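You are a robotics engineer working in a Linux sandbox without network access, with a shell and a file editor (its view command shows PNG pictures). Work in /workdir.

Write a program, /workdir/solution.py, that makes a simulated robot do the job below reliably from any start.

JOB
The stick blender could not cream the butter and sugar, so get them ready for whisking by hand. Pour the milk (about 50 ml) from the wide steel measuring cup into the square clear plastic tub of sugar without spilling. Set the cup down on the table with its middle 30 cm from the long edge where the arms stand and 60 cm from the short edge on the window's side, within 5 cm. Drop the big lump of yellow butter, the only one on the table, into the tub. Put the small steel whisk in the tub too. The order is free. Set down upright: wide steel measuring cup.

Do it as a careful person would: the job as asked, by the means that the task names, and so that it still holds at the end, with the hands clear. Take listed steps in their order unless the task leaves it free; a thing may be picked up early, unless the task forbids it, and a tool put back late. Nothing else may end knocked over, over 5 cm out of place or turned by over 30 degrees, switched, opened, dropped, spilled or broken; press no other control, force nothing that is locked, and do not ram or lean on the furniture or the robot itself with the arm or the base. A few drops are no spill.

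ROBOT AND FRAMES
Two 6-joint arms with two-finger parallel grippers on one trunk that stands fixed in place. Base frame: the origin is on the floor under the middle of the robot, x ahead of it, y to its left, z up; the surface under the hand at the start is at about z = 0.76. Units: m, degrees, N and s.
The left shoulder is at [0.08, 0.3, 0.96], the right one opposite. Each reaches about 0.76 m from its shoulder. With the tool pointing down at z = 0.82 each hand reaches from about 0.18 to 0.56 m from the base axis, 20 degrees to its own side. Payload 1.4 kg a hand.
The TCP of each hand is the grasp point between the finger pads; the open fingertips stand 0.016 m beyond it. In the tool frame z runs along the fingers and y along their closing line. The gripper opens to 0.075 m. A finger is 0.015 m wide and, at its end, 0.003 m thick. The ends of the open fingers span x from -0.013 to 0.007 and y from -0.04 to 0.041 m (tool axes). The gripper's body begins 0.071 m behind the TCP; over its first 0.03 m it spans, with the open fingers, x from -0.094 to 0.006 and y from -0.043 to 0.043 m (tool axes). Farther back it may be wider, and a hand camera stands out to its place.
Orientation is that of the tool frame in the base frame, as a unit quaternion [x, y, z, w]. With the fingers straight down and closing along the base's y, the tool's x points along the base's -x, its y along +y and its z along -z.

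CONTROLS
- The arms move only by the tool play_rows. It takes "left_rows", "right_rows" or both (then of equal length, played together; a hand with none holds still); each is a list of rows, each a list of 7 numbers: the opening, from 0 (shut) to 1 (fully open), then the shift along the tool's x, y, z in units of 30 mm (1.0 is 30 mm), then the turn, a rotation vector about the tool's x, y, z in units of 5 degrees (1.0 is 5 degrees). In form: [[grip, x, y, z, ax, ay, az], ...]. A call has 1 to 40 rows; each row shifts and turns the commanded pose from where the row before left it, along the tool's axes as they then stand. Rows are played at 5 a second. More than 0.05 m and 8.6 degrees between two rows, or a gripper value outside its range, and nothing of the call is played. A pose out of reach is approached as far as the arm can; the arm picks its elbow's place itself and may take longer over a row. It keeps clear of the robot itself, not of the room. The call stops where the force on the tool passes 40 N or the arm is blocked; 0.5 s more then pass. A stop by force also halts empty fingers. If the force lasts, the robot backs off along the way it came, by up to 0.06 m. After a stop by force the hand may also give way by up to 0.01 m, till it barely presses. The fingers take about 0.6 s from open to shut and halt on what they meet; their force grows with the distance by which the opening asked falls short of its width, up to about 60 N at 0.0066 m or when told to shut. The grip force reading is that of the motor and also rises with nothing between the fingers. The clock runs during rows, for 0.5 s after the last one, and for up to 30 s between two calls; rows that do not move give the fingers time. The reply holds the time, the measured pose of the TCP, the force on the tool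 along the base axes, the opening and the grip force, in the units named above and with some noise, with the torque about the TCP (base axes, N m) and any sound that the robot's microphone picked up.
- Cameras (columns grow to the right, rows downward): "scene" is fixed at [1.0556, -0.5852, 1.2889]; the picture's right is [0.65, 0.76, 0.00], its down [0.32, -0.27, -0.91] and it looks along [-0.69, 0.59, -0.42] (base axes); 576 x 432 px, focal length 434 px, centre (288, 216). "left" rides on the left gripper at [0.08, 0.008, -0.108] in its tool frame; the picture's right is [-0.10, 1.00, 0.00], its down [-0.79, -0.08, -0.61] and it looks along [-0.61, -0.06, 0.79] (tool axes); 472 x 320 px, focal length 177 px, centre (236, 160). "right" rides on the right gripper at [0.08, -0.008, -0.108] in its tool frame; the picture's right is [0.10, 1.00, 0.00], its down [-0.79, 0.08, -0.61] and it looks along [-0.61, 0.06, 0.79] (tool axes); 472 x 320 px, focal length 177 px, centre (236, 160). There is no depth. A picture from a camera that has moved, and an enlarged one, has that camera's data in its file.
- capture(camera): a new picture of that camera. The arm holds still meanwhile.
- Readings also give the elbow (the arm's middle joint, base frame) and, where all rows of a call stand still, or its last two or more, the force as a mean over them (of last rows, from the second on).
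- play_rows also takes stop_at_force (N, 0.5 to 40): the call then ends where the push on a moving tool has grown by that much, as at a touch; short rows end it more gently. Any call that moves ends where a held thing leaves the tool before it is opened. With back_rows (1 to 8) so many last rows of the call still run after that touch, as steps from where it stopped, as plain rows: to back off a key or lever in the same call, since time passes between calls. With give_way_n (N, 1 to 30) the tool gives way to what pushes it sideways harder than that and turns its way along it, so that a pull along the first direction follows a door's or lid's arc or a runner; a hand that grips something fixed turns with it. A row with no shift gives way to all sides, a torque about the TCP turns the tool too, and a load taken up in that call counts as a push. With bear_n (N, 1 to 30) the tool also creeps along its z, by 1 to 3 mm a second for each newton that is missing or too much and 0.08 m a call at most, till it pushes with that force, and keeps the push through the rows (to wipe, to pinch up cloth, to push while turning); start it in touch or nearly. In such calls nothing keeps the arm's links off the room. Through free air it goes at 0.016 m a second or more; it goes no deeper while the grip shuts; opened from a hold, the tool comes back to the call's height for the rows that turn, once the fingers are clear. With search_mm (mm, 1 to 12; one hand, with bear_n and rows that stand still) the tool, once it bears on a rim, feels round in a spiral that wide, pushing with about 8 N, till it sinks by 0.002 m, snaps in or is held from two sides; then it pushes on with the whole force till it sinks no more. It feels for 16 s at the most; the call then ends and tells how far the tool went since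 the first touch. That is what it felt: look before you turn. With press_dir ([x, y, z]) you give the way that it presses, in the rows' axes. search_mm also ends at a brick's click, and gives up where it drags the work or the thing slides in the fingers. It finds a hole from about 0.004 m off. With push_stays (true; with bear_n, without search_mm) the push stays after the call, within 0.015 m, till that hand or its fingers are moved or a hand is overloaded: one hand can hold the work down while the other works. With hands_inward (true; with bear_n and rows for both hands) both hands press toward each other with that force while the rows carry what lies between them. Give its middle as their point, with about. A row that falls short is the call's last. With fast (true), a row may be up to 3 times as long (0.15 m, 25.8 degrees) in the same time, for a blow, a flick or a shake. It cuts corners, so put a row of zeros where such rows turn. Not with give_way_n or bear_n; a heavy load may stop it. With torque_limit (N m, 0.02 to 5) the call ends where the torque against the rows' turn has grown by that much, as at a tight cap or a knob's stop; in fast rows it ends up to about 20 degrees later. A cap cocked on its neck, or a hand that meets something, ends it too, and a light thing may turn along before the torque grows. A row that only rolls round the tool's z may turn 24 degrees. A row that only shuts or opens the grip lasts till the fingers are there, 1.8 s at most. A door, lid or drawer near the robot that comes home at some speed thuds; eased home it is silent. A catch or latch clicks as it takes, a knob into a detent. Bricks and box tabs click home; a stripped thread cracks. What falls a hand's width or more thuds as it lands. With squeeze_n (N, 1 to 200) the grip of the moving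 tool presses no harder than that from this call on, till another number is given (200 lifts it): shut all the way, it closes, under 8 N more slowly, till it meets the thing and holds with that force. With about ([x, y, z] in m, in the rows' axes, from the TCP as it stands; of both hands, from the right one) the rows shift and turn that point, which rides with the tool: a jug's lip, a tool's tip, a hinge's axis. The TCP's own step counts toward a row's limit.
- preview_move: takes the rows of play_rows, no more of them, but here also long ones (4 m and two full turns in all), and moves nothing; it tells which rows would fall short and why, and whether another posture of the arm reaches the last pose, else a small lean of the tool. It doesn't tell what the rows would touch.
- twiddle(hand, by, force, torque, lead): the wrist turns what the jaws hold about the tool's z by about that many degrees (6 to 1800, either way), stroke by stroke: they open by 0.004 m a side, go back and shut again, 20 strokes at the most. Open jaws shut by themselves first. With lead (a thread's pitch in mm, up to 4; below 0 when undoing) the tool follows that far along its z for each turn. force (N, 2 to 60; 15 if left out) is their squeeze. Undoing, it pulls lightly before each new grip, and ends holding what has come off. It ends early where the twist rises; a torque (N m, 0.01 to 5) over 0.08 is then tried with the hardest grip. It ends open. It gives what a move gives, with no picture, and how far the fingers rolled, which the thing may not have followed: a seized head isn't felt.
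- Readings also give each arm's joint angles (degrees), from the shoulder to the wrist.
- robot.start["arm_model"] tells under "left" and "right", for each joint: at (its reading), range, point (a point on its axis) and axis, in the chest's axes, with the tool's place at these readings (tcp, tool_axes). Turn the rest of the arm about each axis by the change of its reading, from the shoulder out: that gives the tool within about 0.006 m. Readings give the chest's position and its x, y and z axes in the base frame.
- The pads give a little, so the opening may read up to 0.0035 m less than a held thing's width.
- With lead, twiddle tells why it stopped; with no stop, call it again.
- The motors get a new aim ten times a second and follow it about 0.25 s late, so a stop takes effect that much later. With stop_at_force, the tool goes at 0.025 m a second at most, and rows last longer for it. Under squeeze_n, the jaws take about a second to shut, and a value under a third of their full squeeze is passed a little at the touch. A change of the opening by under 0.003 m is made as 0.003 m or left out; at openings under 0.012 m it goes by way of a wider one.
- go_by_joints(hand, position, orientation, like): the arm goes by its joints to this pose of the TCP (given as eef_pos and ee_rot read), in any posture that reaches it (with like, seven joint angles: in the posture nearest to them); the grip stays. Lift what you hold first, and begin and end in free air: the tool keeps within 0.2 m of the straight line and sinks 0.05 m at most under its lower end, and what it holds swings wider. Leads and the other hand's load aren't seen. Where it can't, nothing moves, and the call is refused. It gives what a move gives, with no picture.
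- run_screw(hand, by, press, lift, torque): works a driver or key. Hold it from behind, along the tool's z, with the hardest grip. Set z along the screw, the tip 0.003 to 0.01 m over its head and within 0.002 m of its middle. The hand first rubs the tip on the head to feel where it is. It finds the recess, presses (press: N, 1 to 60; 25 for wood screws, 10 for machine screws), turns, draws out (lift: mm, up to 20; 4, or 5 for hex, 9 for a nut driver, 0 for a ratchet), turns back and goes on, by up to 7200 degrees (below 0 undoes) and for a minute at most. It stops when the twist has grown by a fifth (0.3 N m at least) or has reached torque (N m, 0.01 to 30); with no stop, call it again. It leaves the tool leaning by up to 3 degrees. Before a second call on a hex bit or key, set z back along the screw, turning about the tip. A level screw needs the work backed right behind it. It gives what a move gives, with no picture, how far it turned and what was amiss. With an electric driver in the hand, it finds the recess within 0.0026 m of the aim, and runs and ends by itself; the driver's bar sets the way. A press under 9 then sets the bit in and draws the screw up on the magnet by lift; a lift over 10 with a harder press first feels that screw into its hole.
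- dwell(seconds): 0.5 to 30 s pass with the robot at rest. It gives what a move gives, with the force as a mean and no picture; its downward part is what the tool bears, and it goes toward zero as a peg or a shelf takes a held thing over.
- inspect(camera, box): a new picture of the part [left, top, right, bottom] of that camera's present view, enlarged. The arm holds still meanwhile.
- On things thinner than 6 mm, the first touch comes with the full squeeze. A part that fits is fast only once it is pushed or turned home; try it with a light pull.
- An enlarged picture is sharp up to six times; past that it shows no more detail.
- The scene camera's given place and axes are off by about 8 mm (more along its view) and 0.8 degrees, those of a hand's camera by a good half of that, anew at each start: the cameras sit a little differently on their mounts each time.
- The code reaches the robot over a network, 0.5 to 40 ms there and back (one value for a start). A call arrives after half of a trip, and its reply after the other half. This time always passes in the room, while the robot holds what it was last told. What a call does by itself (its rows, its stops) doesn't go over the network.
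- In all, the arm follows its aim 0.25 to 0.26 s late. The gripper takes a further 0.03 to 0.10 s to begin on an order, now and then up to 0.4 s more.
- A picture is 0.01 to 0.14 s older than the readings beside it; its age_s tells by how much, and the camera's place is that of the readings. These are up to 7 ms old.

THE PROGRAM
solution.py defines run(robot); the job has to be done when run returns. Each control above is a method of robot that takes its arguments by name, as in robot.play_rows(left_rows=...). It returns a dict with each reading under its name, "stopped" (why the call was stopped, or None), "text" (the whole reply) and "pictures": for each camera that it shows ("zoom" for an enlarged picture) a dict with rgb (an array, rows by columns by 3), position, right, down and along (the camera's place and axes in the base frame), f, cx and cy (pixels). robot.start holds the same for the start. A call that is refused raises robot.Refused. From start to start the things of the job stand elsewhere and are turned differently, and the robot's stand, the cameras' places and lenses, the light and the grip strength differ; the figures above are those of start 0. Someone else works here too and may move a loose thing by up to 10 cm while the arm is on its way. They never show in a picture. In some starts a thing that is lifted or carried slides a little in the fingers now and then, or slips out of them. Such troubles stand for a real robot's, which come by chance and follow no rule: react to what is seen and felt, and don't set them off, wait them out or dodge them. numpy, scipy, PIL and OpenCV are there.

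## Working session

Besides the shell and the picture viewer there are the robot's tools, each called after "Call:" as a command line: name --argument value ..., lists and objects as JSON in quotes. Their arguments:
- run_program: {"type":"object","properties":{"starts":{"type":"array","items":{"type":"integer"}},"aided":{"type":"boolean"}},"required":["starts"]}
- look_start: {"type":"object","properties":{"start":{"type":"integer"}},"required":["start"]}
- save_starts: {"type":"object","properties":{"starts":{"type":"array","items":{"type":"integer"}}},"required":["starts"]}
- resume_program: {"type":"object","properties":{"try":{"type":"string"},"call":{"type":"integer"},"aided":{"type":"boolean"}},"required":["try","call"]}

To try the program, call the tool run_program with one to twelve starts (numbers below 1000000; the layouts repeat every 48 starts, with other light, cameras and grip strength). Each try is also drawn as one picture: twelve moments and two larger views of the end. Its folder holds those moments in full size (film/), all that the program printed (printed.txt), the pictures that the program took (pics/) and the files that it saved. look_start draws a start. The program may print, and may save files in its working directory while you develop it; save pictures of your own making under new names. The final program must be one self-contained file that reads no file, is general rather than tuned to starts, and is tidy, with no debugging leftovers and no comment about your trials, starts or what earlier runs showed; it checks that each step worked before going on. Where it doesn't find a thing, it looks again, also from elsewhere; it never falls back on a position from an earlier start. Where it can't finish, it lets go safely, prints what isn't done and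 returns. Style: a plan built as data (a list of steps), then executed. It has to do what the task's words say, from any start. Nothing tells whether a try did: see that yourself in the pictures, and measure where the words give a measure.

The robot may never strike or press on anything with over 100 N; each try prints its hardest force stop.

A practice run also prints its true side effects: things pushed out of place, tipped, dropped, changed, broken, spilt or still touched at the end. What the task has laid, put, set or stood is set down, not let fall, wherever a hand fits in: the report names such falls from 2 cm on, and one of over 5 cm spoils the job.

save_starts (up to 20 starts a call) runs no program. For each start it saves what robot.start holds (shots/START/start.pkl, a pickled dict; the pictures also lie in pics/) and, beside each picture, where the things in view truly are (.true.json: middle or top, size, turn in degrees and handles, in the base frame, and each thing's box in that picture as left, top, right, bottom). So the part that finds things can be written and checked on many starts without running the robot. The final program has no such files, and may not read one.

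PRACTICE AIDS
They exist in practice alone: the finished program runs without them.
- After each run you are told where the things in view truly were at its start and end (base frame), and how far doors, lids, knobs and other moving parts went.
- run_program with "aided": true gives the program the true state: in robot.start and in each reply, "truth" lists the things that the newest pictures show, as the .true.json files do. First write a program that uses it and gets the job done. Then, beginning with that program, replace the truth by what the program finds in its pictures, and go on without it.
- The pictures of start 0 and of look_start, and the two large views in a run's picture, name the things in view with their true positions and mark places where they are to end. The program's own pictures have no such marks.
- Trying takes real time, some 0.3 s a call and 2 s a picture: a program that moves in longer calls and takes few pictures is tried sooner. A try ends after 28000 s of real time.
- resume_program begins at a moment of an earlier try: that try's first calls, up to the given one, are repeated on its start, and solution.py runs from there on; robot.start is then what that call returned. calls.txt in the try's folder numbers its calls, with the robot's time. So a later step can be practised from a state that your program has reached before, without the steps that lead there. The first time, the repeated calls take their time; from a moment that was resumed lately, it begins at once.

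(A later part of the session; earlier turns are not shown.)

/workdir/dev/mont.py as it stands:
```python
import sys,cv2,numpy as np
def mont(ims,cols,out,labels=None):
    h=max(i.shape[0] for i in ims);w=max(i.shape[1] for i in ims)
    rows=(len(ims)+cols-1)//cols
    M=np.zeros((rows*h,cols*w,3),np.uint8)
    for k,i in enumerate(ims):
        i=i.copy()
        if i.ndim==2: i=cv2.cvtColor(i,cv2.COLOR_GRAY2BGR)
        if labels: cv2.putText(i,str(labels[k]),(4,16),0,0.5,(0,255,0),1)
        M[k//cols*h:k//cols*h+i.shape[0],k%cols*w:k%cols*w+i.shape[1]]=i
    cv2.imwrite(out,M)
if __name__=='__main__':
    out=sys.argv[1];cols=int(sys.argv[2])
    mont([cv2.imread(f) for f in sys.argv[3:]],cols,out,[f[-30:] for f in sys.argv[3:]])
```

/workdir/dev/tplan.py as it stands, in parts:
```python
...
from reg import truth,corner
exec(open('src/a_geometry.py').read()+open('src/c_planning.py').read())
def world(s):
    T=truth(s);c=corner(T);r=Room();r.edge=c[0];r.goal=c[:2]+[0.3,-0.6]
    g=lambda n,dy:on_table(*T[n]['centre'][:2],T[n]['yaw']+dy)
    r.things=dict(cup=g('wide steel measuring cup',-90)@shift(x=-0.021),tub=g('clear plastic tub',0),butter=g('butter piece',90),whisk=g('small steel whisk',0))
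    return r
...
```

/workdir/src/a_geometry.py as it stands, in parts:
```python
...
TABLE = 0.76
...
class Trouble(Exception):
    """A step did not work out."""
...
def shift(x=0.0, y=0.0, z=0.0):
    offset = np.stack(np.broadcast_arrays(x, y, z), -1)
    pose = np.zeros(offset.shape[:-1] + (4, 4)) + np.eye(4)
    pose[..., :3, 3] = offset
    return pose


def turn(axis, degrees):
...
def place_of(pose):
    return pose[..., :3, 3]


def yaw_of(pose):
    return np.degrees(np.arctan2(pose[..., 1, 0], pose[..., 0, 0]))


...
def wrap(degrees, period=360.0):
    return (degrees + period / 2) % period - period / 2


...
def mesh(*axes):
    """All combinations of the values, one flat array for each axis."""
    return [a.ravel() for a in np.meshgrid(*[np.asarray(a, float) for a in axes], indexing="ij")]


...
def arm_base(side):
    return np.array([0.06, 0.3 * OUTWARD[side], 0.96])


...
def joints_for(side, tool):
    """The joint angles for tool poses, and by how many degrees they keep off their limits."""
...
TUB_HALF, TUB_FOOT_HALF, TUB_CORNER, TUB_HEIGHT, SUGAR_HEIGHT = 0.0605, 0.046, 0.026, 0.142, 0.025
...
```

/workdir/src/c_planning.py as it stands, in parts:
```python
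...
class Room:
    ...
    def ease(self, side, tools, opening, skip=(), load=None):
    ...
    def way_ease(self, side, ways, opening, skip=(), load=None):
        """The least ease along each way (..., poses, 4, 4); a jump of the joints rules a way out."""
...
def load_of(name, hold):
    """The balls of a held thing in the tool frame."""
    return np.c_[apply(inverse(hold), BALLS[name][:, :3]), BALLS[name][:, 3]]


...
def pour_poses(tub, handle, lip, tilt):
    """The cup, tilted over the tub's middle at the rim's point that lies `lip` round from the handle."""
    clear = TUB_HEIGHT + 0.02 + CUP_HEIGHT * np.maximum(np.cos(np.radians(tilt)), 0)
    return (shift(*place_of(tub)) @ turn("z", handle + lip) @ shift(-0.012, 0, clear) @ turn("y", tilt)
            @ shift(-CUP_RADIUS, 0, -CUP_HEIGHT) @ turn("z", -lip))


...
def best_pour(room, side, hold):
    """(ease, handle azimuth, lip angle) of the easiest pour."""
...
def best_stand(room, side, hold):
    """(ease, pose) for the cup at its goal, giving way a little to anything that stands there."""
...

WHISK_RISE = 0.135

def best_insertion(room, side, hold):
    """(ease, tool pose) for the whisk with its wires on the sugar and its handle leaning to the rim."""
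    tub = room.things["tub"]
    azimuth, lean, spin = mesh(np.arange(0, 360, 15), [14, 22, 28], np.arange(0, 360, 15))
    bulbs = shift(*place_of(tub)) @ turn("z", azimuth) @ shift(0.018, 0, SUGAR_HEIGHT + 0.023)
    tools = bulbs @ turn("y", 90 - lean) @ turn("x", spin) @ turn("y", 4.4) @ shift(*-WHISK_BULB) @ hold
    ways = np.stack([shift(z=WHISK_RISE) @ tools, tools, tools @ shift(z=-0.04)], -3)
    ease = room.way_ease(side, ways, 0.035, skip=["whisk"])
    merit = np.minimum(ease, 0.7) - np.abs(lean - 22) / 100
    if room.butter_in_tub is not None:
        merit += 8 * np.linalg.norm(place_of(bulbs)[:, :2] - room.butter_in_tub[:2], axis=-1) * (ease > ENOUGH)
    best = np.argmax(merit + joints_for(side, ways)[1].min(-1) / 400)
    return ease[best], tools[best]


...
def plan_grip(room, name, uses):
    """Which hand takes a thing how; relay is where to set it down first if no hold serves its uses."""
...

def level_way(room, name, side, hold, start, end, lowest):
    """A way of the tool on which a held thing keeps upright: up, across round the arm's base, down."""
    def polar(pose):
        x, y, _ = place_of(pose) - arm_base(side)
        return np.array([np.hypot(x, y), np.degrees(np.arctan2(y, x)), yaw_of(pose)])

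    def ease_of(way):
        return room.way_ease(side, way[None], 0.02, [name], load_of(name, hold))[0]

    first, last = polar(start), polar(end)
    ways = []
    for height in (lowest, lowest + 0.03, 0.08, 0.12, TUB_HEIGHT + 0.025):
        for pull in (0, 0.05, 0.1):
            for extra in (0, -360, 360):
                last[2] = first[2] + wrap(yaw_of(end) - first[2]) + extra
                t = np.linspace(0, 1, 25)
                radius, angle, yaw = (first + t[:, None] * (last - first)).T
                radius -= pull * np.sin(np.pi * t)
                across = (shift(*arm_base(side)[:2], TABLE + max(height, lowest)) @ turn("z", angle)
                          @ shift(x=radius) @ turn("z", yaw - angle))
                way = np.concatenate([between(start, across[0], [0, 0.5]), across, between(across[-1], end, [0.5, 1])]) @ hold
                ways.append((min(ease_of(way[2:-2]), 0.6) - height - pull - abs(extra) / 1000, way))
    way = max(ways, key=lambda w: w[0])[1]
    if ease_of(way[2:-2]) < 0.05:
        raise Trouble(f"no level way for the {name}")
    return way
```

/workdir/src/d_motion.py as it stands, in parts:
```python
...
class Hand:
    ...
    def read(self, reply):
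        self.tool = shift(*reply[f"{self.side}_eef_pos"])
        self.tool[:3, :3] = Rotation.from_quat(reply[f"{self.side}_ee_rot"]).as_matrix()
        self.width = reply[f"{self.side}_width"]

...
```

```bash
cd /workdir; head -42 runs/006_start0/printed.txt | cut -c1-170; cat > dev/show.py <<'E'
import sys,pickle,cv2,re
from mont import mont
L=pickle.load(open(sys.argv[1]+'/log.pkl','rb'));pat=sys.argv[2];cols=int(sys.argv[3]) if len(sys.argv)>3 else 4;W=int(sys.argv[4]) if len(sys.argv)>4 else 400
ims=[];lab=[]
for i,(n,k,o) in enumerate(L):
    if n in('capture','inspect'):
        t=f"{i} {n[0]} {k['camera']} {k.get('tag','')}"
        if re.search(pat,t):
            im=list(o['pictures'].values())[0]['rgb'][...,::-1];ims.append(cv2.resize(im,(W,W*im.shape[0]//im.shape[1]),interpolation=cv2.INTER_AREA));lab.append(t)
mont(ims,cols,'v/a.png',lab)
E
python dev/show.py runs/006_start0 'i scene|(stage|above|lifted|dropped|poured|upright|inserted|end)(?<!scene stage)' 5 330
```

```text
butter right [-0.26  0.   -0.97] 0.04 False
   down t 24.9 w 0.075 F [-2.1, -3.1, 1.2] lag [ 2.2 -0.6  5.1]
   shut t 28.7 w 0.0336 F [-2.4, -3.3, 2.7] lag [ 1.9 -0.5  4.6]
     TRUE 25 lift butter [0.395, 0.04, 0.789] -> [0.39, 0.037, 0.793] -160.0 1
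   lift t 30.4 w 0.0336 F [-0.5, -1.0, -2.4] lag [ -3.2  -4.3 -10.6]
     TRUE 27 carry butter [0.39, 0.037, 0.793] -> [0.557, -0.042, 1.023] 119.0 32
     TRUE 30 stage butter [0.557, -0.042, 1.023] -> [0.616, -0.013, 0.973] 118.0 33
     TRUE 32 above butter butter [0.616, -0.013, 0.973] -> [0.62, -0.012, 0.92] 118.0 34
   drop t 38.7 w 0.0336 F [4.1, 2.8, 2.0] lag [-3.5  1.8  4. ]
     TRUE 35 drop butter [0.62, -0.012, 0.92] -> [0.641, -0.021, 0.805] 119.0 31
      heard thud
     TRUE 36 drop butter [0.641, -0.021, 0.805] -> [0.645, -0.028, 0.802] 120.0 48
cup left [-0.71  0.   -0.71] 0.014 True
   down t 54.5 w 0.05 F [-2.4, 1.2, 1.4] lag [-2.7  1.3 -0.8]
     TRUE 46 down cup [0.411, 0.188, 0.808] -> [0.408, 0.194, 0.809] -73.0 1
   shut t 56.6 w 0.0167 F [-0.6, 0.1, 0.4] lag [-0.9 -0.  -0.1]
     TRUE 48 lift cup [0.408, 0.194, 0.809] -> [0.402, 0.197, 0.818] -74.0 3
   lift t 58.4 w 0.0167 F [-0.4, -0.1, -4.5] lag [ -7.   3. -10.]
     TRUE 50 carry cup [0.402, 0.197, 0.818] -> [0.412, 0.185, 0.824] -43.0 1
   over t 61.4 w 0.0167 F [-1.8, 1.8, 0.6] lag [-4.2  0.4 -3. ]
     TRUE 52 lower cup [0.412, 0.185, 0.824] -> [0.418, 0.182, 0.808] -43.0 1
   lowered t 63.3 w 0.0167 F [-1.0, 0.3, 4.0] lag [ 1.5 -2.4  7.2]
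    height -0.0051
cup right [-0.9   0.   -0.44] 0.014 False
   down t 79.4 w 0.0506 F [-2.1, -3.0, 1.4] lag [-2.5 -0.2  4.1]
   shut t 81.7 w 0.0166 F [-1.7, -2.3, 1.7] lag [-2.   0.3  3.3]
     TRUE 67 lift cup [0.42, 0.182, 0.808] -> [0.417, 0.179, 0.81] -43.0 2
   lift t 83.4 w 0.0166 F [-0.6, -0.1, -2.4] lag [ -4.3  -2.5 -13.4]
pour 0.8066876535248 168.0 130.0
     TRUE 69 carry cup [0.417, 0.179, 0.81] -> [0.551, 0.036, 0.985] -100.0 2
     TRUE 72 stage cup [0.551, 0.036, 0.985] -> [0.578, 0.029, 0.966] -100.0 2
     TRUE 73 stage cup [0.578, 0.029, 0.966] -> [0.587, 0.031, 0.975] -100.0 1
     TRUE 76 pour cup [0.587, 0.031, 0.975] -> [0.59, 0.006, 0.969] -112.0 44
   pour t 100.0 w 0.0166 F [5.2, 2.4, 0.9] lag [ -4.6  -1.1 -16.6]
     TRUE 79 pour cup [0.59, 0.006, 0.969] -> [0.607, -0.018, 0.971] -141.0 79
   pour t 104.6 w 0.0164 F [1.9, 1.5, 2.2] lag [-2.5 -0.8  1.7]
     TRUE 82 pour cup [0.607, -0.018, 0.971] -> [0.622, -0.037, 0.95] -180.0 114
   pour t 109.1 w 0.0163 F [-5.4, -0.8, 1.1] lag [-0.5  0.5  0.8]
     TRUE 87 poured cup [0.622, -0.038, 0.95] -> [0.586, 0.027, 0.977] -101.0 1
     TRUE 89 carry cup [0.586, 0.027, 0.976] -> [0.571, 0.143, 0.826] -49.0 1
   over t 123.9 w 0.0163 F [0.5, 0.7, 1.3] lag [-2.2 -0.3  2.3]
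     TRUE 91 lower cup [0.571, 0.143, 0.826] -> [0.569, 0.141, 0.811] -49.0 2
```

View /workdir/v/a.png

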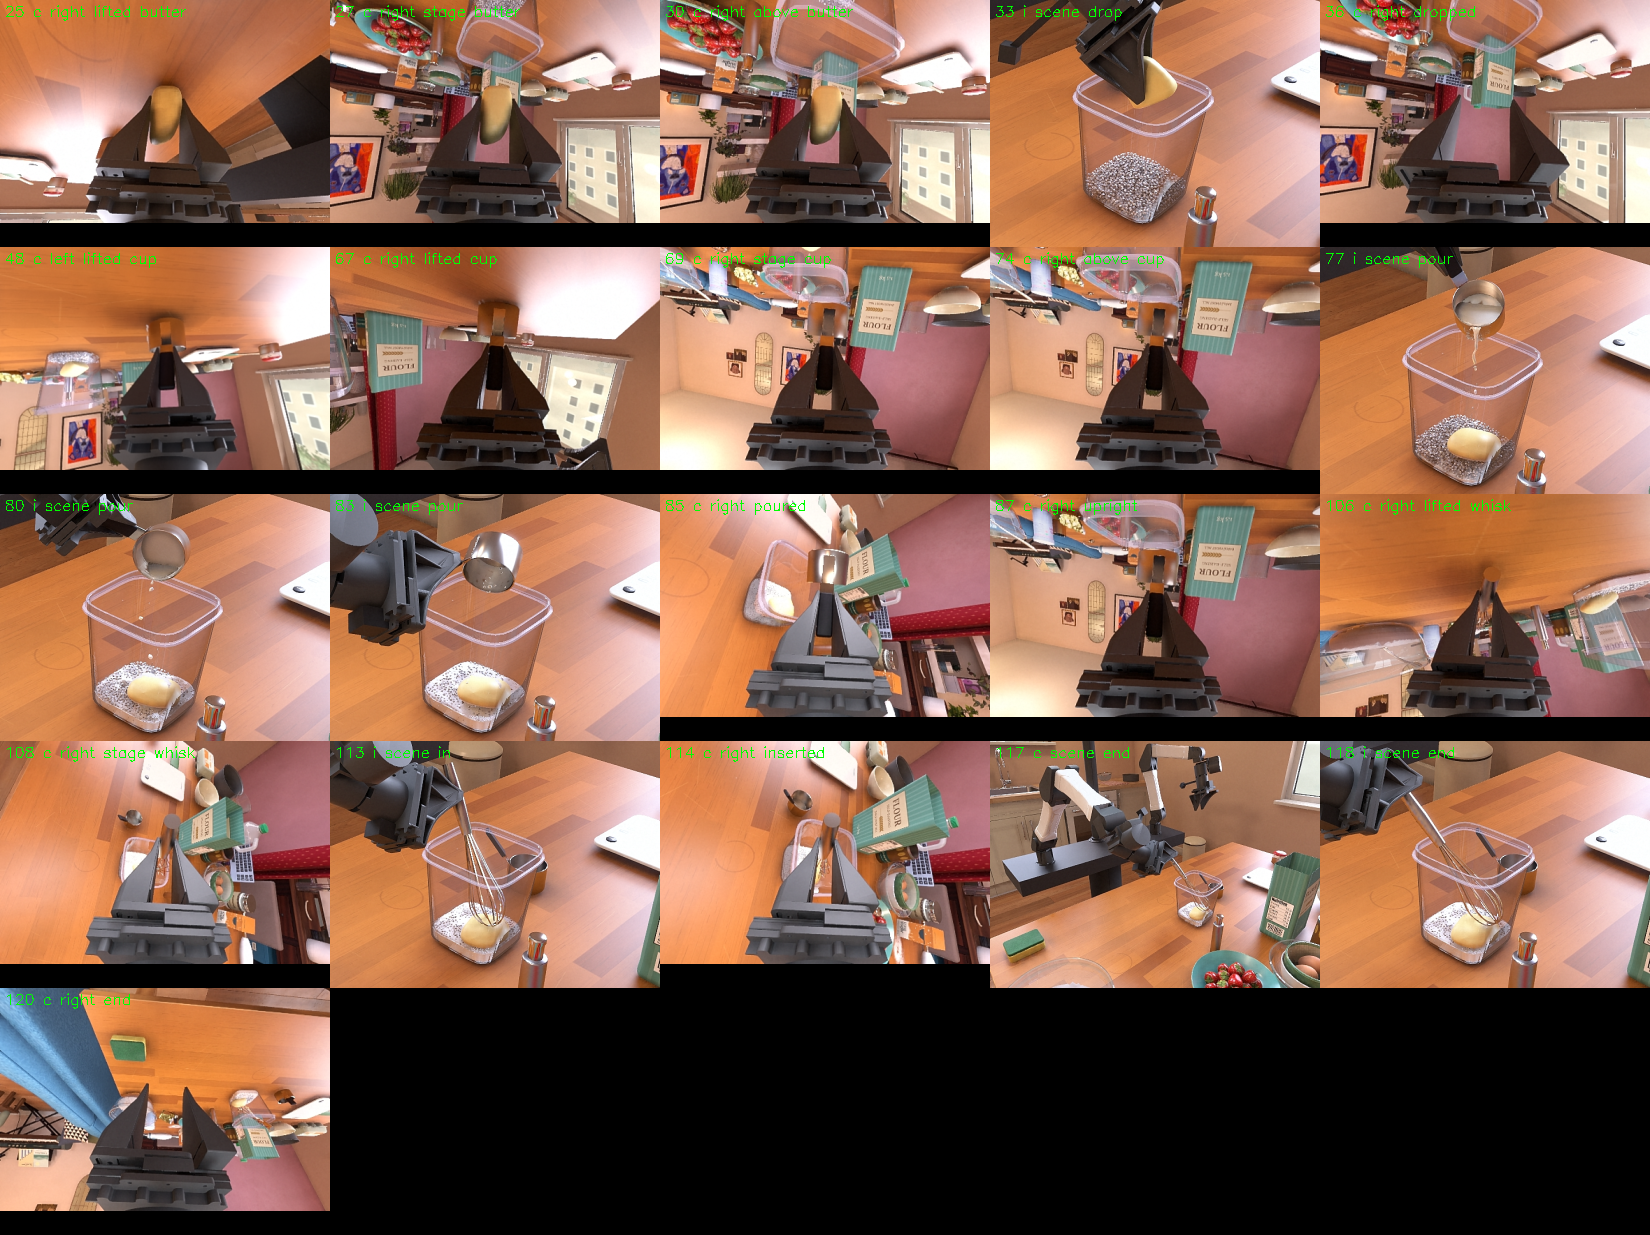

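```bash
cd /workdir
python - <<'E'
import sys;sys.path.insert(0,'dev')
from tplan import *
r=world(12);del r.things['butter'];g=plan_grip(r,'cup',['pour','stand']);r.things['cup']=g.relay;g=plan_grip(r,'cup',['pour','stand'])
e,h,l=best_pour(r,g.side,g.hold.pose);P=pour_poses(r.things['tub'],h,l,0);S=best_stand(r,g.side,g.hold.pose)[1]
print(h,l,P[:3,3],S[:3,3],yaw_of(S),r.things['tub'][:3,3])
for X in [r.things['cup'],S]:
  for z in [0,0.05,0.1,0.17]: print(z,joints_for('right',shift(z=z)@X@g.hold.pose),r.ease('right',(shift(z=z)@X@g.hold.pose)[None],0.02,['cup']))
E
```

```text
168.0 130.0 [0.59475167 0.01320085 0.922     ] [0.61766044 0.20642788 0.76      ] -140.0 [ 0.614 -0.023  0.76 ]
0 (array([ 37.73496197,  56.22083068, -13.70055228,  -3.9676755 ,
        45.30097791, -29.53030679]), np.float64(30.69902208961659)) [0.93160311]
0.05 (array([ 37.73496197,  51.00720078, -16.17364046,   3.71904258,
        45.30097791, -29.53030679]), np.float64(30.69902208961659)) [1.]
0.1 (array([ 37.73496197,  47.3167877 , -21.29750323,  12.53331844,
        45.30097791, -29.53030679]), np.float64(30.69902208961659)) [1.]
0.17 (array([ 37.73496197,  45.57582551, -34.23041861,  27.207196  ,
        45.30097791, -29.53030679]), np.float64(20.00879628100691)) [1.]
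0 (array([ 42.96155469,  68.85878093, -35.78088895,  -7.04770907,
        -2.66159976,   1.29919485]), np.float64(18.458325942505013)) [0.9229163]
0.05 (array([ 42.96155469,  64.20151421, -38.28398363,   0.11265233,
        -2.66159976,   1.29919485]), np.float64(15.955231256352867)) [0.79776156]
0.1 (array([ 42.96155469,  61.67501964, -44.84984084,   9.20500411,
        -2.66159976,   1.29919485]), np.float64(9.38937404956227)) [0.4694687]
0.17 (array([ 42.96155469,  69.42582644, -76.23921489,  32.84357136,
        -2.66159976,   1.29919485]), np.float64(-23.02278357001434)) [-1.15113918]
```

```bash
cd /workdir; python - <<'E'
s=open('src/c_planning.py').read()
a=s.index('def level_way')
s=s[:a]+'''def level_way(room, name, side, hold, start, end, lowest):
    """A way of the tool on which a held thing keeps upright: up, across round the arm's base, down."""
    def polar(pose):
        x, y, _ = place_of(pose) - arm_base(side)
        return np.array([np.hypot(x, y), np.degrees(np.arctan2(y, x)), yaw_of(pose), pose[2, 3]])

    first, last = polar(start), polar(end)
    heights = TABLE + np.array([lowest, 0.07, 0.12, TUB_HEIGHT + 0.03])
    leave, arrive, pull, extra = (v[:, None] for v in mesh(
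        np.unique(np.maximum(heights, first[3])), np.unique(np.maximum(heights, last[3])), [0, 0.05, 0.1], [0, -360, 360]))
    t = np.linspace(0, 1, 25)
    radius = first[0] + t * (last[0] - first[0]) - pull * np.sin(np.pi * t)
    angle = first[1] + t * (last[1] - first[1])
    yaw = first[2] + t * (wrap(last[2] - first[2]) + extra)
    top = np.maximum(leave, arrive)
    height = top - (top - leave) * np.maximum(0, 1 - 2 * t) - (top - arrive) * np.maximum(0, 2 * t - 1)
    across = shift(*arm_base(side)[:2], height) @ turn("z", angle) @ shift(x=radius) @ turn("z", yaw - angle)
    ease = room.way_ease(side, across @ hold, 0.02, [name], load_of(name, hold))
    best = np.argmax(np.minimum(ease, 0.7) - (top + (leave + arrive) / 4 + pull + np.abs(extra) / 1000)[:, 0])
    if ease[best] < 0.05:
        raise Trouble(f"no level way for the {name}")
    return np.concatenate([across[best], [end]]) @ hold
'''
s=s.replace("SUGAR_HEIGHT + 0.023)","0.012 + 0.023)").replace("WHISK_RISE = 0.135","WHISK_RISE = 0.148")
open('src/c_planning.py','w').write(s)
E
python dev/tplan.py | grep FAIL; cat src/a_geometry.py src/c_planning.py src/d_motion.py dev/job1.py > solution.py
```

```text
(no output)
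```

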